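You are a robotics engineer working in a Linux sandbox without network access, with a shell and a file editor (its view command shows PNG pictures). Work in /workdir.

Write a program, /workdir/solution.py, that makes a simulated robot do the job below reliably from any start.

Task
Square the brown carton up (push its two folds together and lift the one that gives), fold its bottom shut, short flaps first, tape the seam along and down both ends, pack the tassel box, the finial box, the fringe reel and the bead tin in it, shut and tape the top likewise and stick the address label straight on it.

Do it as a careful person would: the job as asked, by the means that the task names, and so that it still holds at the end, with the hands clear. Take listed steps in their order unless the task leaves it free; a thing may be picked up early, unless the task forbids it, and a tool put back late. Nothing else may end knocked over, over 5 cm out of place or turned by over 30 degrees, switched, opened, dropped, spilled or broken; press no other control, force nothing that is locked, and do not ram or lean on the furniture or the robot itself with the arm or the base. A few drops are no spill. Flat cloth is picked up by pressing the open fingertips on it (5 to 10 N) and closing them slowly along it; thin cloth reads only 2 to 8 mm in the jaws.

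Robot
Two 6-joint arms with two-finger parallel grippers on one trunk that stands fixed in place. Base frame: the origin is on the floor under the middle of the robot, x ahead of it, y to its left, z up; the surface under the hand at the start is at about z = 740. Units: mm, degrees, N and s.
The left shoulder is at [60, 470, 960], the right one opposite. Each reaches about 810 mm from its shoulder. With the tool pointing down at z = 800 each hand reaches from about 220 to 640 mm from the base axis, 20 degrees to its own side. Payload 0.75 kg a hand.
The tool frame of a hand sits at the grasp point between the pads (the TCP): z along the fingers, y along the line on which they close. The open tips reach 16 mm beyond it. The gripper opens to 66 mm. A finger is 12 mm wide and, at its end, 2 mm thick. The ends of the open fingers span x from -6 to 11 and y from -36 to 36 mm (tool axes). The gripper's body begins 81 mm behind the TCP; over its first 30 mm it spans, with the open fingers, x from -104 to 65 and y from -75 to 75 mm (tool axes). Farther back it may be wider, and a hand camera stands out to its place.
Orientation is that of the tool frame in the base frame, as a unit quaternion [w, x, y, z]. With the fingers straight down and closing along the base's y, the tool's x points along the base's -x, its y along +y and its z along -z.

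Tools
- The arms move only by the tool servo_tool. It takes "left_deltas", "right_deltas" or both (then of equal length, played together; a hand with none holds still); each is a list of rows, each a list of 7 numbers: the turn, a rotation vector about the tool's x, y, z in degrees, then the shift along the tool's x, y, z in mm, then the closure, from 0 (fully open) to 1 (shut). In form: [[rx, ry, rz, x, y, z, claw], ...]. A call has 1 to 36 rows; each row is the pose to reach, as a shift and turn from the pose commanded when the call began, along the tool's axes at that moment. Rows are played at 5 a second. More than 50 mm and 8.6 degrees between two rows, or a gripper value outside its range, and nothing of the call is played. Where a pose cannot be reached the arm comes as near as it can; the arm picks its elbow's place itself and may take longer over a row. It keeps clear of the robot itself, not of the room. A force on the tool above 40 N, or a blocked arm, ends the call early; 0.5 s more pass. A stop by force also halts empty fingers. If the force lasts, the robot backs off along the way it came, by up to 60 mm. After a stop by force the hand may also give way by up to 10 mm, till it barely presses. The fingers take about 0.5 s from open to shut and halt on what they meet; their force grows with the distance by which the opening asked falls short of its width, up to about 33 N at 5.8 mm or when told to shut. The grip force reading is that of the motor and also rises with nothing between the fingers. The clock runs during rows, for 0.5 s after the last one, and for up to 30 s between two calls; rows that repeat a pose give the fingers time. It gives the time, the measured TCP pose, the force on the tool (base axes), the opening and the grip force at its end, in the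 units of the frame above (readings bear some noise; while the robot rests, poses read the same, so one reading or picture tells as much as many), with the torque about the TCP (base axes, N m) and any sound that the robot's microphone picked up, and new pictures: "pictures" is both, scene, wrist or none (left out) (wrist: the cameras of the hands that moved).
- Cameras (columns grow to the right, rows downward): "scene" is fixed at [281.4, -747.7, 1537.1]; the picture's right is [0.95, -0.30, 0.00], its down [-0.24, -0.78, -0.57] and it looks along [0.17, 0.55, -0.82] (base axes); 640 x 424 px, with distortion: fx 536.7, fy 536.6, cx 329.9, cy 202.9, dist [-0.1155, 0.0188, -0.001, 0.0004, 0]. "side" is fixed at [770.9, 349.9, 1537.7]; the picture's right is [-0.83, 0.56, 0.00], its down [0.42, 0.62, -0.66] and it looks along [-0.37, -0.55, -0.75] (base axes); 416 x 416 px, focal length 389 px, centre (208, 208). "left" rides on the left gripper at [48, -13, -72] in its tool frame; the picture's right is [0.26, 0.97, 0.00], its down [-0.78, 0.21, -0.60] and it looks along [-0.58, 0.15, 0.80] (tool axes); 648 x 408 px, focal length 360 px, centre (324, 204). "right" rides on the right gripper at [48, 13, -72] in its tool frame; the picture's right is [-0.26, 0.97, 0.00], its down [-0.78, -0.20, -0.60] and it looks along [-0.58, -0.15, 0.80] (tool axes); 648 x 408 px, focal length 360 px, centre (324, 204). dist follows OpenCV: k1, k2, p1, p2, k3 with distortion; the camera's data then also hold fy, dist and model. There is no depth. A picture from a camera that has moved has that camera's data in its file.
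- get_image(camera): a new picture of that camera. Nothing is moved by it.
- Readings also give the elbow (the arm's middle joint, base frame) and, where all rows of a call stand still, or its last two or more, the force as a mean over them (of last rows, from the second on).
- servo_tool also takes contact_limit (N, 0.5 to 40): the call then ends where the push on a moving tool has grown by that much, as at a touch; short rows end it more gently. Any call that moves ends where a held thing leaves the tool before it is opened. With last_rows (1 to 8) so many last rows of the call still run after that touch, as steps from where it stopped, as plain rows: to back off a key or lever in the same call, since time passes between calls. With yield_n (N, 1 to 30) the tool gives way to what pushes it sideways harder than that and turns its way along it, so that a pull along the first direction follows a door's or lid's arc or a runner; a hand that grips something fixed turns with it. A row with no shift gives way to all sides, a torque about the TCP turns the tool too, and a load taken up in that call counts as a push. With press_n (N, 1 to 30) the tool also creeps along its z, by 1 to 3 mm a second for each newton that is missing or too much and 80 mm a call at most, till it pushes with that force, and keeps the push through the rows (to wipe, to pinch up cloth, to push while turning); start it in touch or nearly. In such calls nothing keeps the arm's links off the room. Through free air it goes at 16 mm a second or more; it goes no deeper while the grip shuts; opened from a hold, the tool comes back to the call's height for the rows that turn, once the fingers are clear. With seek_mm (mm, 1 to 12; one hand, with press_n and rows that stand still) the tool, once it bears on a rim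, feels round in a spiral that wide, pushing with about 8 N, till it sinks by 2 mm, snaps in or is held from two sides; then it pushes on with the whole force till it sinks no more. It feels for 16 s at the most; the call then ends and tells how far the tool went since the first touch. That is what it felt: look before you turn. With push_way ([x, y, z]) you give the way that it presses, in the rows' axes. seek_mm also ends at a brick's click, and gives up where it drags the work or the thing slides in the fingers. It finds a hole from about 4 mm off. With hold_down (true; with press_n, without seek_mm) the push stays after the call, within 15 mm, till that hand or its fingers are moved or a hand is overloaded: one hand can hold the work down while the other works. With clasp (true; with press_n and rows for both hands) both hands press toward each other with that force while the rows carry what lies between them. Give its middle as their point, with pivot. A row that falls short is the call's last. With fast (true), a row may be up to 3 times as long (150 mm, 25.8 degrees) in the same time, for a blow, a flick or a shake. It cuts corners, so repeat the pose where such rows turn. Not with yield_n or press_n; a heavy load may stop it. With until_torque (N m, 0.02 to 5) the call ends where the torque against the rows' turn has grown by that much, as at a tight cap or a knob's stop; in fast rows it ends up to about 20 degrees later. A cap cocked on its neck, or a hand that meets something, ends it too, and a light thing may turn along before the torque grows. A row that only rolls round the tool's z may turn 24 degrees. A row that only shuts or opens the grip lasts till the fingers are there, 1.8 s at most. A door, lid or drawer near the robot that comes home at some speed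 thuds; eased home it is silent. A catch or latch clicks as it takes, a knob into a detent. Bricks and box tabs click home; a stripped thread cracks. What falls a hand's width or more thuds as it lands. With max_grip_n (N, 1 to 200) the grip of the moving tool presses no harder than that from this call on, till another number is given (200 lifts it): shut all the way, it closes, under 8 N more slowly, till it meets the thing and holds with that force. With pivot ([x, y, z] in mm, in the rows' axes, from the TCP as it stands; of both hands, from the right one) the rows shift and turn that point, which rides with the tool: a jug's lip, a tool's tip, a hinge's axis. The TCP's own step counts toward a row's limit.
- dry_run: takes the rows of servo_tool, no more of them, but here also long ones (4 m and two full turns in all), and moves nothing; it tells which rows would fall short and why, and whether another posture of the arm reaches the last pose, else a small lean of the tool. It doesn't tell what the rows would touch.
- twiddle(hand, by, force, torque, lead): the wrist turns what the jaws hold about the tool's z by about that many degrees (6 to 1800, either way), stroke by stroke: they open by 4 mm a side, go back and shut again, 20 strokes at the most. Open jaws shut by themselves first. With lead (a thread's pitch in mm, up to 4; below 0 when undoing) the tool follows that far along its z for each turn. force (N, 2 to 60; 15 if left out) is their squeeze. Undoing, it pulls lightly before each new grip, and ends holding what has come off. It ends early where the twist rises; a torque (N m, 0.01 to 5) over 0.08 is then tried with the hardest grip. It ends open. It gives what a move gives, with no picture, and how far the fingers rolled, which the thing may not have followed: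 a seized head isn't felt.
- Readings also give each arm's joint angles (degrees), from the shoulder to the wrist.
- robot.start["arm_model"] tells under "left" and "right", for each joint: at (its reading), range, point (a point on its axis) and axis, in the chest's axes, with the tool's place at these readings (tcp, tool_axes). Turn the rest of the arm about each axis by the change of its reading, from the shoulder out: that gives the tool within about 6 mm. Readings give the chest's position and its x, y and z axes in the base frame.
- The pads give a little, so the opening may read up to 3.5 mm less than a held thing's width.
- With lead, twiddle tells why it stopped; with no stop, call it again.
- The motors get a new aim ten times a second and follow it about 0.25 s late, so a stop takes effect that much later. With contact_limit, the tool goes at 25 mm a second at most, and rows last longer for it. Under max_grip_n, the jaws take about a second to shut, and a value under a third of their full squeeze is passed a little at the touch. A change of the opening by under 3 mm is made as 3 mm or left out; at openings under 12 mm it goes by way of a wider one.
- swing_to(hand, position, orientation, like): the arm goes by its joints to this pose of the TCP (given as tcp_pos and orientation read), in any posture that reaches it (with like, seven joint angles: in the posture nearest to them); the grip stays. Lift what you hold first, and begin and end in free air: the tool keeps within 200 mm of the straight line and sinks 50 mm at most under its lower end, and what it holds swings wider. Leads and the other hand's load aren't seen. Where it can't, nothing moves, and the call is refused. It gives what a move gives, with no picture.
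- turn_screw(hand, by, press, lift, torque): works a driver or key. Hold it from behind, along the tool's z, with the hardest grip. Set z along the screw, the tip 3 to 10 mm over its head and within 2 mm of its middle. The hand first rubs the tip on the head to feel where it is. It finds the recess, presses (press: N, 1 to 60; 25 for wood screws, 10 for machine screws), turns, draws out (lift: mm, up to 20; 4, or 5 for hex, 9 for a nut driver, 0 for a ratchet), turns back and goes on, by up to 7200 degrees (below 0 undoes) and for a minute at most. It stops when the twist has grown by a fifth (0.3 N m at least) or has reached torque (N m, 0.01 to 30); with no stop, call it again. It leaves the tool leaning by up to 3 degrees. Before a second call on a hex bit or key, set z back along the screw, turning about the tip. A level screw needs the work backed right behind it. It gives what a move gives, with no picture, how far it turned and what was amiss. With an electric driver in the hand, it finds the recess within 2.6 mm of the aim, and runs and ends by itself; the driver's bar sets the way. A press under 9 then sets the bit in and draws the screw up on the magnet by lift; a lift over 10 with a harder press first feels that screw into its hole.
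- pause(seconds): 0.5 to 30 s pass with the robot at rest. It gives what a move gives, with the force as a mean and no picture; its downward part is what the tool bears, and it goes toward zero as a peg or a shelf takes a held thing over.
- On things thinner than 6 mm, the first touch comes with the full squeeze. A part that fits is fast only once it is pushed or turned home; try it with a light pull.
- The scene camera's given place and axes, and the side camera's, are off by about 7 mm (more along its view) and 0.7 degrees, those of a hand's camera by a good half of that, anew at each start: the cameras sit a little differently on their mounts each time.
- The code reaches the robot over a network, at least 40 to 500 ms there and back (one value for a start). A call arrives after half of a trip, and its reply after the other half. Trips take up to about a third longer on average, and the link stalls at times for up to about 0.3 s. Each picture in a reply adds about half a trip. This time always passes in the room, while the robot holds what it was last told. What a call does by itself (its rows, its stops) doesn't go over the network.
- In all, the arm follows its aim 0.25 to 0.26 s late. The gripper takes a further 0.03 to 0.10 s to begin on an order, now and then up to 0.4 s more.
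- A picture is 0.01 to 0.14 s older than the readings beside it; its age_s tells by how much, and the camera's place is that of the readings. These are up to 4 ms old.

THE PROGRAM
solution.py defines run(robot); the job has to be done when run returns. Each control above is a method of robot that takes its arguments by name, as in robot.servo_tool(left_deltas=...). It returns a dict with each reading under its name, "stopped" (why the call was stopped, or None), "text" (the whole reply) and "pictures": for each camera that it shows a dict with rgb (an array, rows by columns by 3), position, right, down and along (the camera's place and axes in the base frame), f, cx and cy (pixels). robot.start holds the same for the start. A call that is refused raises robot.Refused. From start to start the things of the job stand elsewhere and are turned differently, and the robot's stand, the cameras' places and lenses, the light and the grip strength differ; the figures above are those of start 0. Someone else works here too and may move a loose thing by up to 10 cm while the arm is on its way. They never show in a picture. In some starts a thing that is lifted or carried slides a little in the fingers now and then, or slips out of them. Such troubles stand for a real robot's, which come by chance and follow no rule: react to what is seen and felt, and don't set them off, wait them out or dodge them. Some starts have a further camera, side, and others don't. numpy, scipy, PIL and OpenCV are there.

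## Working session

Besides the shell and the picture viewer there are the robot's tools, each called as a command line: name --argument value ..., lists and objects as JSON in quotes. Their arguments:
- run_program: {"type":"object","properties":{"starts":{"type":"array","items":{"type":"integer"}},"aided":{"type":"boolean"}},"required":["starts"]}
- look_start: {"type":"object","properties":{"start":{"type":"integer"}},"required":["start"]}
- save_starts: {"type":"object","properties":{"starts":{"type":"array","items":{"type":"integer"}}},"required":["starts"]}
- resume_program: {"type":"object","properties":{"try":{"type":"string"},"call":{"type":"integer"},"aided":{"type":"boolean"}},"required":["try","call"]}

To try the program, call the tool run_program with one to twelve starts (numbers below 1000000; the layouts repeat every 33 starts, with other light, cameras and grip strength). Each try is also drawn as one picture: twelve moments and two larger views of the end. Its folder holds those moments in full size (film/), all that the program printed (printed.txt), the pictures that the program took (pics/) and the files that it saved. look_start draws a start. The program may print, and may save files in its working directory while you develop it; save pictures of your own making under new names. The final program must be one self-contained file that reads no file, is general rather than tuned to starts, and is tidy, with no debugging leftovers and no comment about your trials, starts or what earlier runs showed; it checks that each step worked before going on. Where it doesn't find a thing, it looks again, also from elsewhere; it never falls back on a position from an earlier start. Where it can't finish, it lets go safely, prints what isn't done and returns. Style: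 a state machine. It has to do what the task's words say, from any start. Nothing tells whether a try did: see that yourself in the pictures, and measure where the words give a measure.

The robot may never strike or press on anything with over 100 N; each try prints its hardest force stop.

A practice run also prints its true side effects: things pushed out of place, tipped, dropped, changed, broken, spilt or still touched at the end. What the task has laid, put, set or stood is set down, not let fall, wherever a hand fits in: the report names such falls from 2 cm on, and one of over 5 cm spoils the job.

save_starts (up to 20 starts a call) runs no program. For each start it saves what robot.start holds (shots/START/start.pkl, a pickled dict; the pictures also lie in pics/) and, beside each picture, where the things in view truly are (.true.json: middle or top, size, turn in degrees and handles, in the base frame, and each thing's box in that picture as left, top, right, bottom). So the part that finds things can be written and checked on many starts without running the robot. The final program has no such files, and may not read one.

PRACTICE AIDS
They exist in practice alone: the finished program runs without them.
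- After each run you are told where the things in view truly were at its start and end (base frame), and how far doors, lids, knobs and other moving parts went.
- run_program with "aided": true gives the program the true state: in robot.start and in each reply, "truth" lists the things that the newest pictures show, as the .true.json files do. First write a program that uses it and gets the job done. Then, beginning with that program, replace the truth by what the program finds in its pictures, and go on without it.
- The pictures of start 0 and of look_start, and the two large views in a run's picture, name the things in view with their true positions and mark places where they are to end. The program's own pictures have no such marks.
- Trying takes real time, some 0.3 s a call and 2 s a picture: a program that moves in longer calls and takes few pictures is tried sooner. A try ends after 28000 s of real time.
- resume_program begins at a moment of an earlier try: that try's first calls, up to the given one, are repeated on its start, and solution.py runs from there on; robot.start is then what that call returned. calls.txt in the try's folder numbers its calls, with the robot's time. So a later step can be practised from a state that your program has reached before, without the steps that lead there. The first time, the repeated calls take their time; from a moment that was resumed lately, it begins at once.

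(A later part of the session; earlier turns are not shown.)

View /workdir/runs/076_start26/film.png

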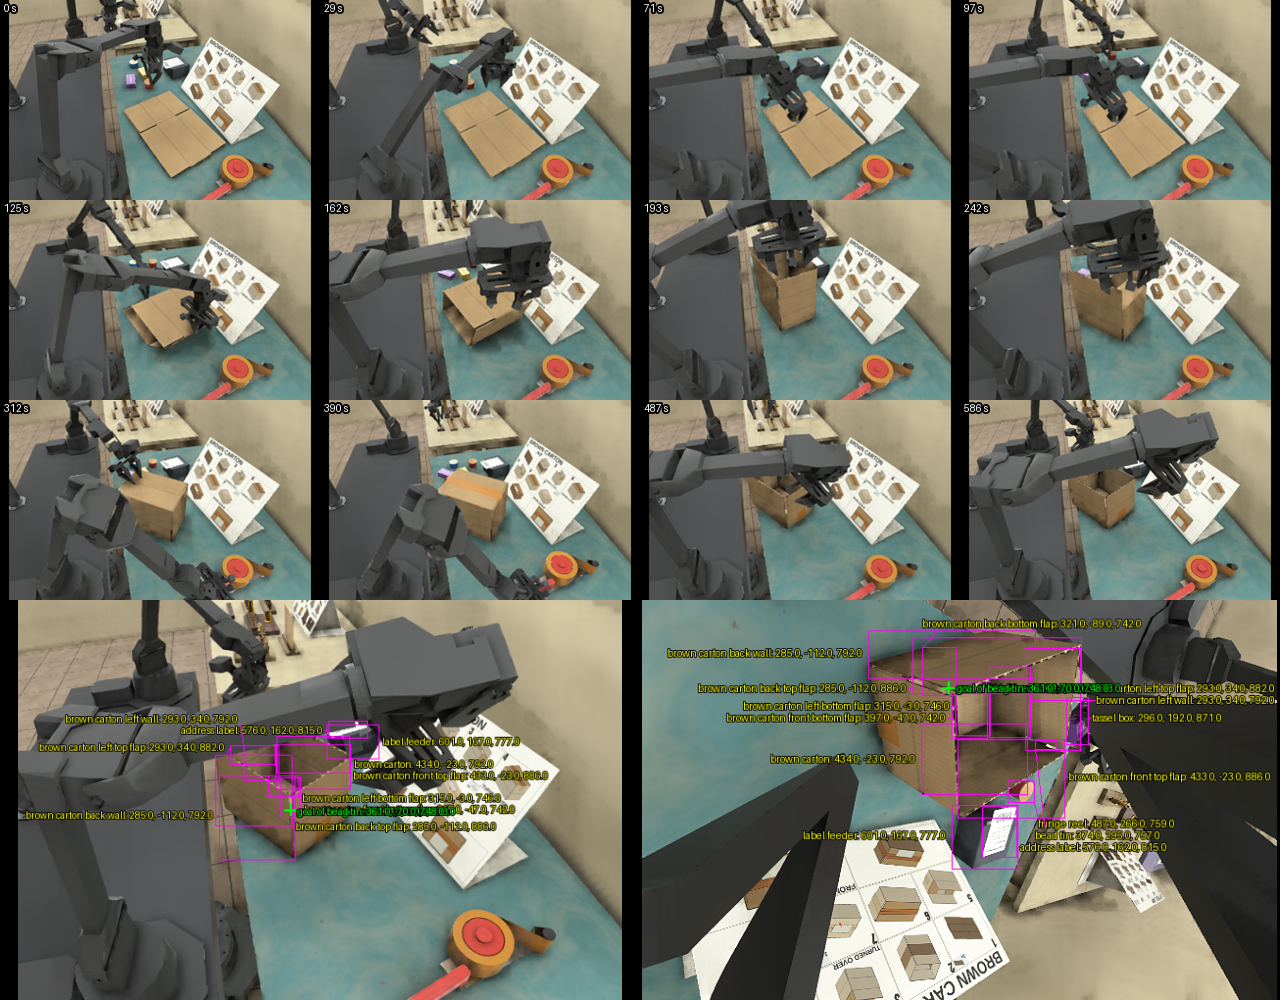

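```bash
cd /workdir; cat src/20_arms.py
```

```text
# ---------------------------------------------------------------- arms

UPPER_ARM = vec(60, 0, 300)
FOREARM = 300.0
HAND_LENGTH = 199.7
TIP = 16.0
OPENING = 66.0
JOINT_LOW = vec(-175, -104, 11.3, -175, -105, -175)
JOINT_HIGH = vec(175, 70, 178, 175, 126, 175)
STRAIGHT = 10.0  # degrees of wrist bend, under which its two rolls cannot be told apart
GIVE = vec(0.67, 0.162, 0.165, 0.9, 0.62, 2.6)  # degrees that a joint yields to one N m
DRAG = vec(0.22, 0.55, 0.40, 0.11, 0.07, 0.27)  # degrees that it trails by its friction
HAND_BALLS = np.array([(0, 0, -180, 42), (0, 0, -140, 42), (-45, 0, -108, 36), (-78, 0, -108, 36), (44, 0, -84, 34),
                       *((0, y, -96, 26) for y in (-58, -20, 20, 58))])  # x, y, z, radius
FINGER_BALLS = np.array([(0, 1, 10, 7), (0, 4, -10, 10), (0, 7, -35, 15), (0, 10, -62, 19)])
MARGIN = 30.0  # kept from everything on the way through free air


class Way:
    """A waypoint of one hand; what is left out stays, except the push, which ends."""

    def __init__(self, pose=None, gap=None, push=(0, 0, 0)):
        self.pose, self.gap, self.push = pose, gap, vec(*push)


def tip_at(point, axes):
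    """The TCP pose that has the fingertips at a point."""
    return Pose(vec(*point) - TIP * axes[:, 2], axes)


def finely(poses):
    """A path of poses, in steps short enough to follow the wrist by."""
    steps = poses[:1]
    for start, end in zip(poses, poses[1:]):
        count = int(np.max(np.divide(start.apart(end), (40, 8)))) + 1
        steps += [start.blend(end, (i + 1) / count) for i in range(count)]
    return steps


class Arm:
    """One arm: its kinematics, the errors of its readings and what it was last told."""

    def __init__(self, name):
        self.name = name
        self.side = 1 if name == "right" else -1
        self.shoulder = vec(60, -470 * self.side, 960)
        self.errors = np.zeros(15)  # joint zeros, base shift, camera shift, camera turn
        self.read = self.sent = self.goal = None
        self.astray = False  # the servo has fallen short, so that `sent` is not quite what it holds to
        self.gap = self.gap_goal = OPENING
        self.force = np.zeros(3)
        self.push = np.zeros(3)
        self.trail = np.zeros(6)
        self.empty()

    def empty(self):
        self.held = 0.0  # the width of what the fingers hold
        self.load = (0.0, np.zeros(3))  # weight in N and its place in the tool's axes
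        self.point = vec(0, 0, TIP)  # where the hand, or what it holds, pushes
        self.carried = np.zeros((0, 4))  # balls round what it holds

    def chain(self, q):
        """Joint axes, points on them and the TCP pose of the ideal arm."""
        s = self.side
        base = rot_z(s * q[0])
        elbow = self.shoulder + base @ rot_y(q[1]) @ UPPER_ARM
        fore = base @ rot_y(q[1] + q[2])
        wrist = elbow + FOREARM * fore[:, 2]
        rolled = fore @ rot_z(s * q[3])
        tool = rolled @ rot_y(q[4]) @ rot_z(s * q[5])
        axes = np.array([s * UP, base[:, 1], base[:, 1], s * fore[:, 2], rolled[:, 1], s * tool[:, 2]])
        points = np.array([self.shoulder, self.shoulder, elbow, wrist, wrist, wrist])
        return axes, points, Pose(wrist + HAND_LENGTH * tool[:, 2], tool)

    def forward(self, q):
        return self.chain(q)[2]

    def inverse(self, pose, near=None):
        """Joint angles of the ideal arm; beyond its reach, those of the stretched arm."""
        s = self.side
        w = pose.p - HAND_LENGTH * pose.R[:, 2] - self.shoulder
        upper = np.linalg.norm(UPPER_ARM)
        kink = np.degrees(np.arctan2(UPPER_ARM[0], UPPER_ARM[2]))
        c = (w @ w - upper ** 2 - FOREARM ** 2) / (2 * upper * FOREARM)
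        bend = np.arccos(np.clip(c, -1, 1))
        lift = np.arctan2(np.hypot(w[0], w[1]), w[2])
        lift -= np.arctan2(FOREARM * np.sin(bend), upper + FOREARM * np.cos(bend))
        yaw, q2, q3 = azimuth(w), np.degrees(lift) - kink, np.degrees(bend) + kink
        m = (rot_z(yaw) @ rot_y(q2 + q3)).T @ pose.R
        q4, q6 = azimuth(m[:, 2]), azimuth((-m[2, 0], m[2, 1]))
        q5 = np.degrees(np.arccos(np.clip(m[2, 2], -1, 1)))
        both = [vec(s * yaw, q2, q3, s * q4, q5, s * q6),
                vec(s * yaw, q2, q3, s * wrap(q4 + 180), -q5, s * wrap(q6 + 180))]
        if near is None:
            return min(both, key=lambda q: abs(q[3]))
        for q in both:
            q[[3, 5]] = near[[3, 5]] + wrap(q[[3, 5]] - near[[3, 5]])
        return min(both, key=lambda q: np.abs(q - near).sum())

    def true_pose(self, q, errors=None):
        errors = self.errors if errors is None else errors
        return self.forward(q + errors[:6]).shifted(errors[6:9])

    def joints_for(self, pose, near=None):
        """The joint readings at which the tool truly has this pose."""
        zeros = self.errors[:6]
        return self.inverse(pose.shifted(-self.errors[6:9]), None if near is None else near + zeros) - zeros

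    def room(self, q):
        """Degrees left to the nearest joint limit; not over 0 if the arm is stretched out."""
        return min((q + self.errors[:6] - JOINT_LOW).min(), (q - JOINT_LOW).min(), (JOINT_HIGH - q).min())

    def postures(self, poses):
        """For each way of holding the wrist, the joint angles along a path of poses."""
        plain = self.joints_for(poses[0])
        flipped = plain * vec(1, 1, 1, 1, -1, 1) + vec(0, 0, 0, 180, 0, 180)
        flipped[[3, 5]] = wrap(flipped[[3, 5]])
        tracks = []
        for q in (plain, flipped):
            track = []
            for pose in poses:
                q = self.joints_for(pose, q)
                track.append(q)
            tracks.append(np.array(track))
        return tracks

    def track_room(self, track):
        """Degrees left to the limits along a track; a wrist that rolls fast counts as a limit."""
        jerk = np.abs(np.diff(track[:, 3], prepend=track[0, 3])).max()
        return min(min(self.room(q) for q in track), 60 - jerk)

    def best_track(self, poses):
        """The roomier posture; of two with room enough, the nearer."""
        return max(self.postures(poses),
                   key=lambda t: min(self.track_room(t), 20) - np.abs(t[0] - self.goal).max() / 100)

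    def hover(self, q, height):
        """Joint angles that have the fingertips higher up, with the wrist held as it is."""
        def miss(bends):
            tip = self.true_pose(np.r_[q[0], bends, q[3:]])((0, 0, TIP)) - target
            return [tip[2], tip @ heading(self.side * q[0]) / 2, (bends[1] - q[2]) / 10]

        if height <= 0:
            return q
        target = self.true_pose(q)((0, 0, TIP)) + height * UP
        return np.r_[q[0], least_squares(miss, q[1:3], bounds=((-100, min(25, q[2] - 1)), (90, 180))).x, q[3:]]

    def balls(self, q):
        """Middles and radii of balls that cover the forearm, the hand and what it holds."""
        _, points, tool = self.chain(q + self.errors[:6])
        finger = FINGER_BALLS + vec(0, self.gap_goal / 2, 0, 0)
        hand = np.vstack([HAND_BALLS, finger, finger * vec(1, -1, 1, 1), self.carried])
        middles = np.vstack([np.linspace(points[2], points[3], 7), tool(hand[:, :3])]) + self.errors[6:9]
        return middles, np.r_[np.full(7, 38), hand[:, 3]]

    @property
    def pose(self):
        return self.true_pose(self.read)

    @property
    def aimed(self):
        return self.true_pose(self.goal)

    @property
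    def busy(self):
        return self.held > 0 or self.push.any()

    @property
    def lag(self):
        """How far the point at which the hand pushes lies from where it was sent."""
        return self.pose(self.point) - self.aimed(self.point)

    def command_for(self, q, trail, push):
        """The pose to ask for, so that the soft joints come to q and press with the push."""
        axes, points, tool = self.chain(q)
        shoulder, elbow, wrist = points[1:4]
        loads = [(1, -7.85 * UP, shoulder + 0.65 * (elbow - shoulder)),
                 (2, -3.14 * UP, elbow + 0.35 * (wrist - elbow)),
                 (3, -3.92 * UP, elbow + 0.85 * (wrist - elbow)),
                 (4, -1.08 * UP, wrist + 45 * tool.R[:, 2]),
                 (5, -5.40 * UP, wrist + tool.R @ vec(-12, 0, 105)),
                 (5, -self.load[0] * UP, tool(self.load[1])),
                 (5, -push, tool(self.point))]
        torque = np.zeros(6)
        for last, force, place in loads:
            torque[:last + 1] += np.sum(np.cross(place - points, force) * axes, axis=1)[:last + 1] / 1000
        return self.forward(q - GIVE * torque + DRAG * trail)


class Robot:
    """Moves the hands along true poses in the base frame."""

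    def __init__(self, link):
        self.link = link
        self.heard = []
        self.arms = {name: Arm(name) for name in HANDS}
        self.left, self.right = self.arms["left"], self.arms["right"]
        self.things = {"table": Solid(Pose(TABLE * UP), block((500, 0, -100), (4000, 4000, 200))),
                       "platform": Solid(Pose(TABLE * UP), block((0, 0, 43), (372, 1400, 100))),
                       "leaflet": Solid(Pose((610, -230, TABLE), rot_y(38)), block((100, 0, 150), (200, 500, 300)))}
        self.note(link.start)
        for arm in self.arms.values():
            arm.goal = arm.read

    def other(self, arm):
        return self.right if arm is self.left else self.left

    def note(self, reply):
        for name, arm in self.arms.items():
            if name + "_tcp_pos" in reply:
                arm.read = np.delete(vec(*reply[name + "_joint angles"]), 2)
                arm.gap, arm.force = reply[name + "_finger_gap"], vec(*reply[name + "_ft_force"])
        for line in reply["text"].splitlines():
            if line.startswith("heard"):
                self.heard += re.findall(r"\w+", line)[1:]
        return reply

    def sounds(self):
        """What has been heard since the last asking."""
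        heard, self.heard = self.heard, []
        return heard

    def swing(self, arm, q):
        """Goes by the joints through free air; also settles what the commanded pose is."""
        pose = arm.command_for(q, np.zeros(6), np.zeros(3))
        try:
            reply = self.link.swing_to(hand=arm.name, position=pose.p.tolist(), orientation=to_quaternion(pose.R),
                                       like=np.insert(q, 2, 0).tolist())
        except self.link.Refused as why:
            raise Trouble(f"the {arm.name} arm cannot swing: {why}")
        self.note(reply)
        arm.sent, arm.goal, arm.trail, arm.push, arm.astray = pose, q, np.zeros(6), np.zeros(3), False
        if reply["stopped"]:
            self.halted()
            raise Trouble(reply["stopped"])

    def halted(self):
        """A stop leaves both hands commanded to stay where they are."""
        for arm in self.arms.values():
            arm.goal, arm.trail, arm.push = arm.read, np.zeros(6), np.zeros(3)
            arm.sent = arm.command_for(arm.read, arm.trail, arm.push)

    def plan(self, legs, speed, spin):
        """Rows of (joints, gap, push) for each hand that the legs name."""
        arms = [arm for arm in self.arms.values() if any(arm.name in leg for leg in legs)]
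        now = {arm.name: (arm.goal, arm.gap_goal, arm.push) for arm in arms}
        rows = []
        for leg in legs:
            count, ends = leg.get("rows", 1), {}
            for arm in arms:
                q, gap, push = now[arm.name]
                way = leg.get(arm.name, Way(push=push))
                start = arm.true_pose(q)
                target = start if way.pose is None else way.pose
                by_joints = not isinstance(target, Pose)
                if by_joints:
                    track = [arm.true_pose(q + t * (target - q)) for t in np.linspace(0, 1, 9)]
                    shift, angle = 8 * np.max([a.apart(b) for a, b in zip(track, track[1:])], axis=0)
                else:
                    shift, angle = start.apart(target)
                count = max(count, 5 * shift / leg.get("speed", speed), 5 * angle / leg.get("spin", spin))
                ends[arm.name] = (start, target, by_joints, gap if way.gap is None else way.gap, way.push)
            count = int(np.ceil(count - 1e-6))
            begin = dict(now)
            for t in np.arange(1, count + 1) / count:
                for arm in arms:
                    start, target, by_joints, gap, push = ends[arm.name]
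                    q0, gap0, push0 = begin[arm.name]
                    if by_joints:
                        q = q0 + t * (target - q0)
                    else:
                        q = arm.joints_for(start.blend(target, t, arm.point), now[arm.name][0])
                    if (q < JOINT_LOW - 4).any() or (q > JOINT_HIGH + 2).any():
                        raise Trouble(f"the {arm.name} arm cannot reach {np.round(arm.true_pose(q).p)}")
                    now[arm.name] = (q, gap0 + t * (gap - gap0), push0 + t * (push - push0))
                rows.append(dict(now))
        return arms, rows

    def commands(self, arms, rows):
        """The poses and gaps to ask for, in steps that one row of the servo can take."""
        steps, before = [], {arm.name: (arm.sent, arm.gap_goal) for arm in arms}
        for row in rows:
            after = {}
            for arm in arms:
                q, gap, push = row[arm.name]
                arm.trail = np.clip(arm.trail + (q - arm.goal) / (0.5 * DRAG), -1, 1)
                arm.goal, arm.gap_goal, arm.push = q, gap, push
                after[arm.name] = (arm.command_for(q, arm.trail, push), gap)
            shift, angle = np.max([before[name][0].apart(after[name][0]) for name in after], axis=0)
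            count = int(max(shift / 48, angle / 8.3)) + 1
            steps += [{name: (before[name][0].blend(pose, (i + 1) / count), gap) for name, (pose, gap) in after.items()}
                      for i in range(count)]
            before = after
        return steps

    def move(self, *legs, speed=200.0, spin=37.0, **options):
        """Plays legs of the form {hand: Way}; a Way holds a pose or joint angles."""
        arms, rows = self.plan(legs, speed, spin)
        steps = self.commands(arms, rows)
        for first in range(0, len(steps), 36):
            deltas = {}
            for arm in arms:
                origin = arm.sent.inverse()
                deltas[arm.name + "_deltas"] = lines = []
                for arm.sent, gap in (step[arm.name] for step in steps[first:first + 36]):
                    delta = origin @ arm.sent
                    lines.append([*rotvec_of(delta.R).tolist(), *delta.p.tolist(),
                                  float(np.clip(1 - gap / OPENING, 0, 1))])
            try:
                reply = self.note(self.link.servo_tool(**deltas, **options))
            except self.link.Refused as why:
                self.halted()
                raise Trouble(f"a move is refused: {why}")
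            if reply["stopped"]:
                self.halted()
                for arm in arms:
                    arm.gap_goal = OPENING * (1 - deltas[arm.name + "_deltas"][-1][-1])
            for arm in arms:
                arm.astray |= f"{arm.name} hand out of reach" in reply["text"]
                if arm.gap < arm.held - 13:
                    arm.empty()
                    raise Slip(f"the {arm.name} hand has lost what it held")
            if reply["stopped"]:
                raise Trouble(reply["stopped"])

    def clearance(self, arm, q, other_q=None, leave_out=()):
        """The least gap from an arm to the things in the room and to the other arm, if its joints are given."""
        middles, radii = arm.balls(q)
        gaps = [solid.distance(middles) for name, solid in self.things.items() if name not in leave_out]
        if other_q is not None:
            theirs, their_radii = self.other(arm).balls(other_q)
            gaps.append((np.linalg.norm(middles[:, None] - theirs, axis=2) - their_radii).min(1))
        return (np.min(gaps, axis=0) - radii).min()

    def shortfall(self, routes):
        """By how much routes that are played together come too near to anything, except about their ends."""
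        tracks = {name: np.vstack([np.linspace(a, b, 8 + 24 * (i == 2))
                                   for i, (a, b) in enumerate(zip(route, route[1:]))])
                  for name, route in routes.items()}
        worst = 0.0
        for name, track in tracks.items():
            arm, other = self.arms[name], HANDS[name == "left"]
            others = tracks.get(other, [self.arms[other].goal] * len(track))
            gaps = vec(*(self.clearance(arm, q, other_q) for q, other_q in zip(track, others)))
            places = np.array([arm.forward(q).p for q in track])
            needed = [np.interp(np.linalg.norm(places - places[end], axis=1), (130, 230),
                                (min(gaps[end] - 5, MARGIN), MARGIN)) for end in (0, -1)]
            worst = max(worst, (np.minimum(*needed) - gaps).max())
        return worst

    def route(self, arm, end):
        """Joint angles on a way up, across and down that is no higher than need be."""
        routes = []
        for level in (TABLE, 830, 900, 980, 1060, 1140, 1220):
            rise, fall = (level - arm.true_pose(q)((0, 0, TIP))[2] for q in (arm.goal, end))
            route = [arm.goal, arm.hover(arm.goal, rise / 2), arm.hover(arm.goal, rise),
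                     arm.hover(end, fall), arm.hover(end, fall / 2), end]
            routes.append((self.shortfall({arm.name: route}), route))
            if routes[-1][0] == 0:
                break
        return min(routes, key=lambda pair: pair[0])[1]

    def travel(self, **paths):
        """Takes each hand through free air to the start of its path, in a posture that suits the whole path."""
        self.reach({name: Way(self.arms[name].best_track(finely([way.pose for way in path]))[0], path[0].gap)
                    for name, path in paths.items()})

    def reach(self, leg):
        """Goes to joint angles; the servo cannot pass a straight wrist, so that bit is swung."""
        routes = {name: self.route(self.arms[name], way.pose) for name, way in leg.items()}
        if len(routes) > 1 and self.shortfall(routes) > 5:
            for name in sorted(routes, key=lambda name: self.shortfall({name: routes[name]})):
                self.reach({name: leg[name]})
            return
        if self.shortfall(routes) > MARGIN - 5:
            raise Trouble(f"no free way for the {' and '.join(routes)} hand")
        legs = [{name: Way(route[i], leg[name].gap if i > 2 else None) for name, route in routes.items()
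                 if i == 5 or (route[i] != route[i - 1]).any()} for i in range(1, 6)]
        before, beyond = {}, {}
        for name, (_, _, start, end, _, _) in routes.items():
            if start[4] * end[4] < 0 or min(abs(start[4]), abs(end[4])) < STRAIGHT - 1:
                span = end[4] - start[4] or 1e-3
                first, last = np.clip(sorted((bend - start[4]) / span for bend in (-STRAIGHT, STRAIGHT)), 0, 1)
                beyond[name] = start + last * (end - start)
                before[name] = Way(start + first * (end - start), leg[name].gap)
        if beyond:
            self.move(*filter(None, legs[:2]), {**legs[2], **before})
            for name, q in beyond.items():
                self.swing(self.arms[name], q)
            legs = legs[2:]
        self.move(*filter(None, legs))
        for arm in (self.arms[name] for name in leg if self.arms[name].astray):
            self.swing(arm, arm.goal)

    def go(self, arm, *ways, **options):
        self.move(*({arm.name: way if isinstance(way, Way) else Way(way)} for way in ways), **options)

    def set_gap(self, arm, gap, rows=3, **options):
        self.move({arm.name: Way(gap=gap, push=arm.push)}, {"rows": rows}, **options)
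```

```bash
cd /workdir; cat src/85_job.py
```

```text
# ---------------------------------------------------------------- the job

FOLD_PUSH = 17.0  # N at the first try
STARTED = 10.0  # degrees between the walls, from which a light push opens them further
SQUARED = 60.0  # degrees between the walls, from which the clasp does the rest
DROOPS = (2, 2, 4, 0)  # degrees of the gun in the fingers that each strip on a seam allows for
TRIES = 4  # at a step
MOST_TROUBLES = 12


class Job:
    """A state machine. A state acts, checks and names the next state; after a trouble it comes again."""

    def __init__(self, link):
        self.robot = Robot(link)
        self.scene = Scene(self.robot)
        self.table = self.plan = self.gun_home = self.gun_level = self.hold = self.picked_at = self.label_grip = None
        self.doubts = []  # the looks that the carton may have since it was handled
        self.shots = []  # the last pictures of it
        self.packed, self.gun_out = [], False
        self.tries = Counter()
        self.begin("bottom")

    def begin(self, end):
        self.end = end  # of the carton, which is to be closed next
        self.short, self.rests = 0, dict.fromkeys(HANDS, 0)  # the angles of its short flaps and of each hand's long one
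        self.level = False  # the short flaps are taken to lie low enough for the long ones
        self.unbroken = False  # a strip of tape has been heard to run all the way

    def run(self):
        state, troubles = self.survey, 0
        try:
            while state:
                try:
                    state = state()
                except Trouble as why:
                    print(f"{state.__name__}: {why}")
                    troubles += 1
                    if troubles > MOST_TROUBLES:
                        raise GiveUp("too much has gone wrong")
                    self.recover()
        except GiveUp as why:
            print(f"Not done: the job from the step '{state.__name__}' at the carton's {self.end} on ({why}).")
            self.withdraw()

    def attempt(self, step, most=TRIES):
        self.tries[step, self.end] += 1
        if self.tries[step, self.end] > most:
            raise GiveUp(f"cannot {step}")
        return self.tries[step, self.end]

    def recover(self):
        """Backs both hands out of whatever they were doing."""
        robot = self.robot
        for arm in robot.arms.values():
            if not arm.held and arm.gap > arm.gap_goal + 8:
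                with suppress(Trouble):
                    let_go(robot, arm, OPENING)
        with suppress(Trouble):
            robot.move({name: Way(arm.pose @ Pose((0, 0, -20))) for name, arm in robot.arms.items()}, speed=60)
        for arm in robot.arms.values():
            with suppress(Trouble):
                rise = min(1000 - arm.pose.p[2], 200)
                robot.go(arm, *(arm.hover(arm.goal, share * rise) for share in (0.3, 0.6, 1)), speed=100)
                robot.swing(arm, arm.read)

    def withdraw(self):
        """Puts down what is held and takes the hands away."""
        self.recover()
        with suppress(Trouble):
            if self.holding():
                self.set_aside()
            if self.holding_gun():
                self.lay_gun_down()
        for arm in self.robot.arms.values():
            with suppress(Trouble):
                if not arm.held:
                    stand_by(self.robot, arm)

    # The carton

    def carton(self):
        """The carton; the free hands look at it anew if it has been handled."""
        if self.doubts:
            robot, middle = self.robot, np.vstack(self.scene["carton"].parts()).mean(0)
            free = [arm for arm in robot.arms.values() if not arm.busy]
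            self.shots = []
            if len(free) == 1:
                self.shots += look_from(robot, **{free[0].name: carton_view(robot, free[0], middle, -50, 130, 420)})
            self.shots += look_from(robot, **{arm.name: carton_view(robot, arm, middle) for arm in free})
            if not self.scene.see("carton", self.shots, self.doubts):
                self.shots = self.scene.search("carton", self.doubts)
            self.doubts = []
        return self.scene["carton"]

    def expect(self, place, *looks):
        self.scene.note("carton", Thing(looks[0], *place[:3]))
        self.doubts = list(looks)

    def standing(self, shut=False):
        """The standing carton's look, with the long flaps shut or at rest."""
        return standing_look(self.end, self.short, *((90, 90) if shut else self.rests.values()))

    def stance(self):
        carton = self.carton()
        return stance_of(carton.look.up, *carton.values[:4])

    def is_at(self, place, within):
        return (np.abs(self.carton().values[:3] - place) <= within).all()

    def is_shut(self):
        seam = seam_of(self.stance())
        shut = is_shut(self.shots[-1], seam)
        self.scene.see("carton", self.shots, [self.standing(shut)])
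        return shut

    def bring_to(self, place, within=(14, 14, 6)):
        """Slides the standing carton to a place."""
        while not self.is_at(place, within):
            self.attempt("slide the carton", 10)
            look, start = self.carton().look, self.stance()
            self.doubts = [look]
            slide_carton(self.robot, start, stance_of(self.end, *place))
            self.expect(place, look)

    # The goods

    def holding(self):
        return self.hold is not None and self.hold.arm.held > 0 and not self.holding_gun()

    def fetch(self, name):
        def hover(place):
            self.hold = hold_for(self.robot, name, place)
            stand_by(self.robot, self.robot.other(self.hold.arm))
            self.hold.hover(place)
            return self.hold.arm

        if not self.holding():
            self.picked_at = self.scene.approach(name, hover)
            self.hold.pick(self.picked_at)

    @contextmanager
    def carrying(self):
        """The good that is held is no thing on the table, unless it slips: then it is taken to lie under the hand."""
        name, look = self.hold.name, LOOKS[self.hold.name]
        self.scene.forget(name)
        try:
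            yield
        except Slip:
            self.scene.note(name, Thing(look, *self.hold.arm.pose.p[:2], self.picked_at.yaw))
            raise

    def set_aside(self):
        """Puts the good that is held where the work leaves it alone, or back if that place is taken.

        The right hand only hands it on.
        """
        hold = self.hold
        place = on_table(*self.plan.parking(hold.name, self.picked_at.p, self.table, hold.arm))
        with self.carrying():
            if not hold.put(place):
                place = self.picked_at
                if not hold.put(place):
                    raise Trouble(f"no place for the {hold.name}")
        self.scene.note(hold.name, Thing(LOOKS[hold.name], *place.p[:2], place.yaw))
        if place is self.picked_at:
            self.scene.confirm([name for name in GOODS if name not in self.packed])

    # The tape gun

    def holding_gun(self):
        return self.robot.right.held == HANDLE_WIDTH

    def fetch_gun(self):
        robot, scene = self.robot, self.scene
        gun = scene.approach("tape gun", lambda place: hover_over_gun(robot, place))
        self.gun_home, self.gun_out = self.gun_home or scene["tape gun"], True
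        self.gun_level = feel_handle(robot, gun) * UP
        take_gun(robot, gun.shifted(self.gun_level))
        scene.forget("tape gun")

    def lay_gun_down(self):
        self.scene.forget("tape gun")
        return_gun(self.robot, self.gun_home.place.shifted(self.gun_level))
        self.scene.note("tape gun", self.gun_home)
        self.gun_out = False

    # The label

    def label_left_behind(self, shots):
        feeder = self.scene["label"]
        label = locate(shots, [feeder.look], self.scene.others("label"), feeder.values)
        return label is not None and label.place.apart(feeder.place)[0] < 20

    # The states

    def survey(self):
        self.attempt("make out the things on the table", 2)
        robot, scene = self.robot, self.scene
        for arm in robot.arms.values():
            robot.swing(arm, arm.read)
        shots = look_round(robot)
        for name, thing in calibrate(shots, list(robot.arms.values())).items():
            scene.note(name, thing)
        for name in LOOKS:
            if name not in scene.things:
                scene.search(name)
        self.table = table_in(shots, scene.things.values())
        return self.make_room

    def make_room(self):
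        """Sets aside the goods that are in the way."""
        self.carton()
        self.plan = plan = Plan(self.scene)
        plan.choose_opening()
        if not self.holding() and not plan.in_the_way():
            self.scene.confirm(GOODS)
        names = [name for name in plan.in_the_way() if self.tries[f"set the {name} aside", self.end] < TRIES]
        if not self.holding() and not names:
            return self.draw_near
        name = self.hold.name if self.holding() else names[0]
        self.attempt(f"set the {name} aside", 2 * TRIES)
        self.fetch(name)
        self.set_aside()
        return self.make_room

    def draw_near(self):
        """Draws the flat carton to where both hands can open it."""
        if self.doubts:
            return self.make_room
        carton, plan = self.carton(), self.plan
        if not plan.drag or self.tries["drag the carton", self.end] == TRIES:
            return self.square_up
        self.attempt("drag the carton")
        self.doubts = [carton.look]
        drag_carton(self.robot, carton.values[:3], plan.drag)
        self.expect(plan.opening, lying_look(FLAT, 1))
        return self.draw_near

    def square_up(self):
        carton = self.carton()
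        wall = carton.values[3]
        if wall > SQUARED:
            return self.stand_up
        if wall < STARTED:
            tries = self.attempt("make the folds give", 6)
            self.doubts = looks = [lying_look(angle, 8) for angle in (20, 4)]
            start_folds(self.robot, carton.place, max(wall, FLAT), min(FOLD_PUSH + 4 * (tries - 1), 32))
        else:
            self.attempt("square the carton up")
            self.doubts = looks = [lying_look(angle, 10) for angle in (74, 45, 20)]
            square_carton(self.robot, carton.place, wall)
        self.expect(carton.values, *looks)
        return self.square_up

    def stand_up(self):
        """The clasp also makes the carton truly square."""
        carton = self.carton()
        slant = abs(carton.values[3] - 90)
        if carton.look.up == "bottom" and slant < 10 and self.is_at(STANDING_PLACE, (25, 25, 12)):
            return self.fold_short
        if carton.look.up == "side" and carton.values[3] < SQUARED:
            return self.square_up
        self.attempt("stand the carton on its top", 6)
        start = self.stance()
        self.doubts = looks = [self.standing(), lying_look(74, 10)]
        wide = 25 + 55 * np.tan(np.radians(slant))
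        turn_carton(self.robot, start, stance_of("bottom", *STANDING_PLACE), (0, 180), (20, -15), wide)
        self.expect(STANDING_PLACE, *looks)
        return self.stand_up

    def fold_short(self):
        tries = self.attempt("fold the short flaps", 5)
        limp = self.end == "bottom" and not self.short
        if not limp:
            self.bring_to(STANDING_PLACE if self.end == "bottom" else PACKING_PLACE, (25, 25, 12))
        elif abs(self.carton().values[3] - 90) > 10 or not self.is_at(STANDING_PLACE, (25, 25, 12)):
            return self.stand_up
        place, seam = self.carton().values[:3], seam_of(self.stance())
        self.doubts = [self.standing(), *[standing_look("bottom", 0, 0, 0, 115)] * limp]
        if fold_short_flaps(self.robot, seam, limp, (0, -5, 5)[(tries - 1) % 3]):
            self.doubts[0] = standing_look(self.end, 90, 0, 0)
            if self.is_at(place, (25, 25, 12)):
                self.short, self.level = 90, True
                return self.fold_long
        return self.fold_short

    def fold_long(self):
        if not self.level and not any(self.rests.values()):
            return self.fold_short
        self.attempt("fold the long flaps", 6)
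        if self.doubts:
            self.doubts = [self.standing()]
        self.bring_to(self.plan.closing, (9, 9, 4))
        place, seam = self.carton().values[:3], seam_of(self.stance())
        self.doubts, self.level = [self.standing()], False
        fold_long_flaps(self.robot, seam, self.rests)
        self.expect(place + FOLD_DRIFT, self.standing(shut=True), self.standing())
        return self.tape

    def tape(self):
        """The left hand holds the long flaps down till the tape does."""
        if not self.robot.left.busy:
            return self.put_gun_back
        self.attempt("get at the seam", 7)
        if not self.is_shut():
            raise Trouble("the long flaps are not shut")
        seam, rack = seam_of(self.stance()), np.clip(0.8 * (90 - self.carton().values[3]), -3, 3)
        if None in wall_tilts(self.robot.right, seam):
            raise Trouble("the seam is out of the gun's reach")
        self.doubts = [self.standing(shut=True), self.standing()]
        self.fetch_gun()
        droop = DROOPS[self.attempt("tape the seam", len(DROOPS)) - 1]
        self.unbroken |= tape_seam(self.robot, seam, rack, droop)
        return self.put_gun_back

    def put_gun_back(self):
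        if self.gun_out:
            self.attempt("put the tape gun back", 6)
            stand_by(self.robot, self.robot.left)
            if not self.holding_gun():
                self.fetch_gun()
            self.lay_gun_down()
        self.doubts = [self.standing(shut=True), self.standing()]
        return self.check_tape

    def check_tape(self):
        """The strip has to show all the way; unless it was also heard to run unbroken, more of them are laid."""
        if not self.is_shut():
            return self.fold_long
        robot, seam, strips = self.robot, seam_of(self.stance()), self.tries["tape the seam", self.end]
        end_view = carton_view(robot, robot.right, seam((-60, 0, 0)), 90, 280, 220)
        share = tape_share(self.shots + look_from(robot, right=end_view), seam)
        whole = share > 0.92 if self.unbroken else share == 1 and strips > 2
        if whole or strips >= len(DROOPS):
            if not whole:
                print(f"Not done: the tape on the carton's {self.end} is not whole.")
            return self.turn_over if self.end == "bottom" else self.peel_label
        self.bring_to(self.plan.closing + FOLD_DRIFT, (12, 12, 4))
        hold_down(robot, seam_of(self.stance()))
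        self.doubts = [self.standing(shut=True)]
        return self.tape

    def turn_over(self):
        """The carton's outline is much the same whichever side is up, so the tape has to tell."""
        def tape_seen(look):
            fits = self.scene.see("carton", self.shots, [look])
            return fits and tape_share(self.shots, pose_of(self.stance()) @ BOTTOM_SEAM)

        place = self.plan.turning
        looks = [standing_look("top", 0, 0, 0), lying_look(90, 2, 90), self.standing(shut=True)]
        if self.doubts:
            self.carton()
            self.scene.see("carton", self.shots, [max(looks, key=lambda look: min(tape_seen(look), 0.5))])
        if self.carton().look.up == "top":
            self.begin("top")
            return self.pack
        self.attempt("turn the carton over")
        if self.carton().look.up == "bottom":
            self.bring_to(place, (20, 20, 6))
        start, self.doubts = self.stance(), looks
        turn_carton(self.robot, start, stance_of("top", *place), range(-30, 31, 10), (0, 25))
        self.expect(place, *looks)
        return self.turn_over

    def pack(self):
        for name in GOODS:
            if name not in self.packed:
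                self.attempt(f"pack the {name}", 5)
                if self.holding() and not self.is_at(PACKING_PLACE, (15, 15, 8)):
                    self.set_aside()
                self.bring_to(PACKING_PLACE, (15, 15, 8))
                stance = self.stance()
                self.fetch(name)
                if not self.hold.fit_to_stow:
                    self.set_aside()
                    return self.pack
                self.doubts = [self.standing()]
                with self.carrying():
                    stow(self.robot, name, stance)
                self.packed.append(name)
                return self.pack
        return self.fold_short

    def peel_label(self):
        robot, scene, self.hold = self.robot, self.scene, None
        spot = seam_of(self.stance()) @ LABEL_SPOT
        label = scene.approach("label", lambda place: hover_over_label(robot, place)).shifted(LABEL[2] * UP)
        self.label_grip, ease = label_grip(robot, label, spot)
        aside = self.plan.closing - (0, 50, 0)
        crowded = ease < 9 and self.carton().values[1] > aside[1] + 20
        if crowded and self.plan.clearance(zones_at(aside, *CLOSING_ZONES)) > 5:
            self.bring_to(aside)
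            return self.peel_label
        self.attempt("peel the label off")
        take_label(robot, label, self.label_grip)
        return self.lay_label

    def lay_label(self):
        self.attempt("stick the label on")
        spot = seam_of(self.stance()) @ LABEL_SPOT
        shot, held = show_label(self.robot, spot, self.label_grip)
        if not held and self.label_left_behind([shot]):
            self.robot.left.empty()
            return self.peel_label
        self.doubts = [self.standing(shut=True)]
        stick_label(self.robot, spot, self.label_grip)
        return self.check_label

    def check_label(self):
        robot, spot = self.robot, seam_of(self.stance()) @ LABEL_SPOT
        self.attempt("find the label")
        looks, expected = [sheet_look(spot.p[2])], (*spot.p[:2], spot.yaw)
        label = locate(self.shots, looks, (), expected)
        label = label or locate(look_from(robot, left=overview(robot, robot.left, spot.p)), looks, (), expected)
        if label and np.linalg.norm(label.values[:2] - spot.p[:2]) < 60:
            askew = abs(wrap(label.values[2] - spot.yaw, 90))
            print("The job is done." if askew < 5 else f"Not done: the label is {askew:.0f} degrees askew.")
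            return self.withdraw
        if self.label_left_behind(look_from(robot, left=overview(robot, robot.left, self.scene["label"].values))):
            return self.peel_label
        raise GiveUp("the label is neither on the carton nor on its feeder")


def run(robot):
    Job(robot).run()
```

```bash
cd /workdir; cat src/60_goods.py src/80_places.py; cat runs/076_start26/printed.txt; tail -25 runs/076_start26/calls.txt | cut -c1-250
```

```text
# ---------------------------------------------------------------- the goods

GENTLE_GRIP, FULL_GRIP = 12, 200
HOLD_DEPTH = 25.0  # how far the fingertips reach down a good's sides
HOLD_LEAN = 15.0
FLOOR = TABLE + 2 * CARD
STOWAGE = {"tassel box": (1, None), "finial box": (-1, None), "fringe reel": (1, "tassel box"),
           "bead tin": (-1, "finial box")}
STOW_ACROSS, STOW_TILT = 37.0, 18.0


def good_way(name, place, above=0.0, gap=None, lean=HOLD_LEAN):
    return Way(place @ tip_at((0, 0, GOODS[name][2] - HOLD_DEPTH + above), aim(0, lean)), gap=gap)


class Hold:
    """A good in one hand's fingers, which lean along it."""

    def __init__(self, robot, name, arm, lean):
        self.robot, self.name, self.arm, self.lean = robot, name, arm, lean

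    def way(self, place, above=0.0, gap=None):
        return good_way(self.name, place, above, gap, self.lean)

    def turns(self, place):
        """The good's place, turned in each way in which the hand can take it."""
        length, width, _ = GOODS[self.name]
        return [place @ Pose((0, 0, 0), rot_z(angle)) for angle in range(0, 360, 180 if length > width else 15)]

    def ease(self, place):
        """Over 0 if the joints have room and the hand is clear of the neighbours."""
        arm = self.arm
        track = max(arm.postures([self.way(place, above).pose for above in (0, 65)]), key=lambda track: track[0][4])
        free = self.robot.clearance(arm, track[0], leave_out=(self.name, "table"))
        return min(arm.track_room(track) - 5, np.abs(track[:, 4]).min() - 5, free, 15)

    def best_turn(self, place):
        outward = azimuth(place.p - self.arm.shoulder)
        return max(self.turns(place), key=lambda turned: self.ease(turned) - abs(wrap(turned.yaw - outward)) / 30)

    def hover(self, place):
        place = self.best_turn(place)
        self.robot.travel(**{self.arm.name: [self.way(place, 65, OPENING), self.way(place)]})

    def pick(self, place):
        """Takes the good from under the hand and lifts it a little."""
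        robot, arm = self.robot, self.arm
        length, width, height = GOODS[self.name]
        place = min(self.turns(place), key=lambda turned: self.way(turned).pose.apart(arm.aimed)[1])
        robot.go(arm, self.way(place, 40), self.way(place), speed=70)
        robot.move({arm.name: Way(gap=0)}, {"rows": 5}, max_grip_n=GENTLE_GRIP)
        if not -11 < arm.gap - width < 4:
            let_go(robot, arm, OPENING)
            raise Trouble(f"the {self.name} is not between the fingers")
        arm.held = arm.gap
        arm.carried = np.array([(x, 0, TIP - HOLD_DEPTH + height / 2, width * 0.6) for x in (-length / 4, length / 4)])
        robot.go(arm, self.way(place, 60), speed=100)

    def put(self, place):
        """Sets the good down, unless something is felt in the way; tells which."""
        robot, arm, place = self.robot, self.arm, self.best_turn(place)
        robot.travel(**{arm.name: [self.way(place, 55), self.way(place)]})
        robot.move({arm.name: self.way(place, 16)}, {"rows": 1}, speed=60)
        free = arm.lag[2] < 9
        if free:
            robot.go(arm, self.way(place, -2), speed=30)
            let_go(robot, arm, OPENING)
        robot.go(arm, self.way(place, 65), speed=100)
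        return free

    @property
    def fit_to_stow(self):
        return self.arm is self.robot.left and self.lean == HOLD_LEAN


def hold_for(robot, name, place):
    """The hold that a good is stowed in, or else one that reaches it."""
    holds = [Hold(robot, name, arm, lean) for arm in (robot.left, robot.right) for lean in (HOLD_LEAN, 25, 35)]
    return max(holds, key=lambda hold: min(hold.ease(hold.best_turn(place)), 0))


def let_go(robot, arm, gap):
    arm.empty()
    arm.gap_goal = arm.gap
    robot.move({arm.name: Way(gap=gap)}, {"rows": 3}, max_grip_n=FULL_GRIP)


def stow(robot, name, stance):
    """Sets the good that is held into the carton.

    A box on either side and a round good on each box leave the short flaps room to be bent down inside.
    The hand is nearly as wide as the carton, so it keeps to the middle and tilts the good to its side.
    """
    def way(above):
        return good_way(name, place.shifted(above * UP), lean=HOLD_LEAN + above * 0.07)

    arm, (side, under) = robot.left, STOWAGE[name]
    floor = Pose((*stance[:2], FLOOR), rot_z(stance[3] + 180))
    level = (GOODS[under][2] if under else 0) + GOODS[name][1] / 2 * cos_sin(STOW_TILT)[1]
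    place = floor @ Pose((0, side * STOW_ACROSS, level), rot_x(side * STOW_TILT))
    column = [way(above) for above in np.linspace(215 - level, 12, 5)]
    try:
        robot.travel(left=column)
        robot.go(arm, *column[1:], speed=90)
        robot.go(arm, way(-2), speed=30)
        let_go(robot, arm, arm.gap + 14)
    except Slip:
        if (np.abs(floor.inverse()(arm.pose.p)[:2]) > (80, 55)).any():
            raise
        let_go(robot, arm, 40)
        column = [way for way in column if way.pose.p[2] > arm.pose.p[2] - 5]
    robot.go(arm, *column[::-1], speed=120)
# ---------------------------------------------------------------- where the work is done
# A place is x, y and yaw. A zone is a patch of the table in the frame of a place.

STANDING_PLACE = vec(368, -82, 105)  # near enough for the left hand to bend a short flap in
PACKING_PLACE = vec(360, -72, 122)  # near enough for it to reach the floor
FOLD_DRIFT = vec(9, -10, 5)  # by which folding the long flaps shifts the carton


def zone(x, y, length, width):
    return block((x, y, 0), (length, width, 0))


FOOT = zone(0, 0, LENGTH + 2 * CARD, WIDTH + 2 * CARD)
FLAT_FOOT = zone((LENGTH - FLAT_LENGTH) / 2, 0, FLAT_LENGTH, 2 * (LONG_HINGE + FLAP))
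OPENING_ZONES = (FLAT_FOOT, zone(145, 0, 50, 272), zone(200, 10, 165, 80), zone(-315, 0, 50, 40))
STOP_CAMERA_ZONE = zone(195, -55, 50, 100)
TURNING_ZONES = (zone(0, 0, 247, 250), zone(0, 0, 600, 110))
CLOSING_ZONES = (FOOT, zone(195, -118, 110, 90), zone(-195, 118, 110, 90))
PACKING_ZONE = zone(0, 0, 247 + 110, 177 + 110)


def area(*outlines):
    """The cells of the map that lie within convex outlines."""
    return covered(MAP.shape[:2], [(points[:, :2] - MAP[0, 0, :2]) / CELL for points in outlines])


def zones_at(place, *zones):
    return [on_table(*place)(patch) for patch in zones]


def swept(patch, places):
    """The outlines that a zone sweeps on its way from place to place."""
    return [np.vstack([on_table(*place)(patch) for place in np.linspace(a, b, 4)]) for a, b in zip(places, places[1:])]


def room_round(taken):
    """How far each cell lies from those that are taken; below 0 within them."""
    outside, inside = (cv2.distanceTransform(np.uint8(mask), cv2.DIST_L2, 5) for mask in (~taken, taken))
    return CELL * (outside - inside)


def table_in(shots, things):
    """The cells of the map that belong to the table's top."""
    _, share = tint_maps(shots, TABLE, ("table",), things)
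    patches = cv2.morphologyEx(np.uint8(share > 0.6), cv2.MORPH_OPEN, np.ones((7, 7), np.uint8))
    _, labels = cv2.connectedComponents(patches)
    sizes = np.bincount(labels.ravel())
    return area(MAP[(labels > 0) & (sizes[labels] > sizes[1:].max() / 5)])


class Plan:
    """Places for the carton that keep it and the hands off the things that stay."""

    def __init__(self, scene):
        self.scene = scene
        edges = [scene.robot.things[name].distance(MAP.reshape(-1, 3) + (TABLE + 70) * UP) < 0
                 for name in ("platform", "leaflet")]
        standing = area(*scene["label"].parts(), *scene["tape gun"].parts())
        self.room = room_round(standing | np.any(edges, axis=0).reshape(standing.shape))
        self.closing = self.choose((382, -152, 130), (372, 382, 392), range(-172, -131, 5), CLOSING_ZONES)
        self.turning = self.choose((388, -150, 100), (368, 378, 388, 400), range(-240, -89, 10), TURNING_ZONES)
        self.opening = scene["carton"].values[:3].copy()
        self.drag = []

    def clearance(self, outlines):
        return self.room[area(*outlines)].min()

    def choose(self, wish, xs, ys, zones):
        def worth(place):
            return min(self.clearance(zones_at(place, *zones)), 20) - np.linalg.norm(place - wish) / 12

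        return max((vec(x, y, wish[2]) for x, y in product(xs, ys)), key=worth)

    def choose_opening(self):
        """Where the flat carton is squared up, and the places on its way there."""
        def worth(place):
            reach = left.room(left.joints_for(stop_way(on_table(*place)).pose))
            free = self.clearance(zones_at(place, *OPENING_ZONES, STOP_CAMERA_ZONE))
            return min(free, 3 * (reach - 14), 440 - place[0], place[1] + 260, -40 - place[1], 20)

        left, now = self.scene.robot.left, self.scene["carton"].values[:3].copy()
        places = product(range(370, 421, 10), range(-250, -49, 10), (now[2], 88, 96, 104))
        best = max((vec(*place) for place in places),
                   key=lambda place: worth(place) - np.linalg.norm((place - now) * (1, 1, 8)) / 100)
        self.opening, self.drag = now, []
        if worth(now) < worth(best) - 12:
            corners = (best, vec(best[0], *now[1:]), vec(now[0], best[1], now[2]), vec(*best[:2], now[2]))
            corner = max(corners, key=lambda corner: min(self.clearance(swept(FLAT_FOOT, (now, corner, best))), 10))
            self.opening, self.drag = best, [corner, best]

    def claimed(self):
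        """The cells that the carton and the hands on it will need."""
        stops = (self.opening, STANDING_PLACE, self.closing, self.turning, PACKING_PLACE, self.closing)
        return area(*swept(FLAT_FOOT, (self.scene["carton"].values[:3], *self.drag)),
                    *zones_at(self.opening, *OPENING_ZONES), *zones_at(self.turning, *TURNING_ZONES[1:]),
                    *swept(FOOT, stops), *zones_at(PACKING_PLACE, PACKING_ZONE))

    def in_the_way(self):
        """The goods that lie where the work will be, from left to right."""
        claimed = self.claimed()
        names = [name for name in GOODS if name in self.scene.things and claimed[area(*self.scene[name].parts())].any()]
        return sorted(names, key=lambda name: -self.scene[name].values[1])

    def parking(self, name, start, table, arm):
        """A free place for a good within the left hand's easy reach, with room for the fingers on either side."""
        robot, (length, width, _) = self.scene.robot, GOODS[name]
        things = area(*(part for thing in self.scene.others(name) for part in thing.parts()))
        rooms = [room_round(things) - 12, room_round(~table) - 5, self.room - 25]
        if arm is robot.left:
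            rooms.append(room_round(self.claimed()) + 5)
        near, far, off = (np.linalg.norm(MAP[..., :2] - point[:2], axis=2)
                          for point in (robot.left.shoulder, arm.shoulder, start))
        options = []
        for yaw in range(-90, 90, 15):
            foot = covered((49, 49), [on_table(0, 0, yaw)(zone(0, 0, *size))[:, :2] / CELL + 24
                                      for size in ((0.9 * length, width), (20, width + 25))])
            worth = np.min([cv2.erode(np.float32(np.min(rooms, axis=0)), np.uint8(foot)),
                            near - 230, 570 - near, 590 - far, MAP[..., 0] - 285], axis=0)
            _, most, _, (column, row) = cv2.minMaxLoc(np.minimum(worth, 15) - off / 60)
            askew = abs(wrap(yaw - azimuth(MAP[row, column] - arm.shoulder), 180))
            options.append((most - askew / 20, vec(*MAP[row, column, :2], yaw)))
        return max(options, key=lambda option: option[0])[1]
pack: the tassel box is not between the fingers
pack: the left arm cannot swing: it found no way there; nothing moved
pack: the left arm cannot swing: it found no way there; nothing moved
pack: the left arm cannot swing: it found no way there; nothing moved
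pack: the left arm cannot swing: it found no way there; nothing moved
Not done: the job from the step 'pack' at the carton's top on (cannot pack the tassel box).
195 546.4 s servo_tool
196 547.5 s swing_to
197 549.6 s servo_tool
198 552.6 s servo_tool
199 554.1 s servo_tool
200 555.3 s swing_to
201 556.8 s servo_tool
202 557.9 s swing_to
203 560.0 s servo_tool
204 562.4 s servo_tool
205 564.6 s servo_tool
206 565.8 s swing_to
207 567.3 s servo_tool
208 568.4 s swing_to
209 570.4 s servo_tool
210 573.3 s servo_tool
211 574.8 s servo_tool
212 576.0 s swing_to
213 577.5 s servo_tool
214 578.6 s swing_to
215 580.1 s servo_tool
216 581.2 s swing_to
217 582.8 s servo_tool
218 583.9 s swing_to
219 585.8 s servo_tool
```

```bash
cd /workdir; cat mk.sh; ls dev; grep -n "CFG" dev/*.py | head -20; ./mk.sh "CFG['peek']=False"; ls -la solution.py; : > dev/resume.txt
```

```text
#!/bin/bash
# mk.sh ['python line' | file].. : solution.py = sources + dev wrapper + extras
cd /workdir; (for f in src/[1-8]*.py dev/dev.py; do cat $f; echo; echo; done; for x in "$@"; do if [ -f "$x" ]; then cat "$x"; else echo "$x"; fi; done) > solution.py; python3 -m py_compile solution.py
a1.py
a2.py
c1.py
cal.json
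ck.py
col.py
dev.py
ed.py
l1.py
off.py
old
ref54.pkl
resume.txt
seetest.py
t1.py
t2.py
t3.py
t4.py
t5.py
t6.py
tables.pkl
wrap.py
x1.py
x2.py
dev/dev.py:7:STACK=[]; CFG=dict(fallback=False,stop=None,peek=True,calls=650,real=6000); T0=_time.time()
dev/dev.py:22:            if s.n>CFG['calls'] or _time.time()-T0>CFG['real']: print('LIMIT'); raise Stop
dev/dev.py:87:        if CFG['fallback']: s.note(name,u); return True
dev/dev.py:103:    if CFG['peek']:
dev/dev.py:105:            if c in SPY.start.get('pictures',{}) or CFG.get('side'): SPY.get_image(camera=c)
dev/dev.py:121:        if CFG['peek']:
dev/dev.py:139:        if CFG['stop'] in ((name,s.end),name): raise Stop
dev/dev.py:154:            _,r,n=min(C); CFG['side']=bool(glob.glob(f'/workdir/runs/{r}/pics/*side.png'))
dev/dev.py:158:            if CFG.get('relook'): job.doubts=job.doubts or [job.scene['carton'].look]
dev/dev.py:159:            job.survey=getattr(job,CFG.get('state',name))
dev/x1.py:3:    if side and CFG.get('side'): SPY.get_image(camera='side')
dev/x1.py:11:    robot=job.robot; CFG['side']=True
dev/x1.py:48:    CFG['side']=True
-rw-r--r-- 1 agent agent 118843 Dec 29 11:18 solution.py
```

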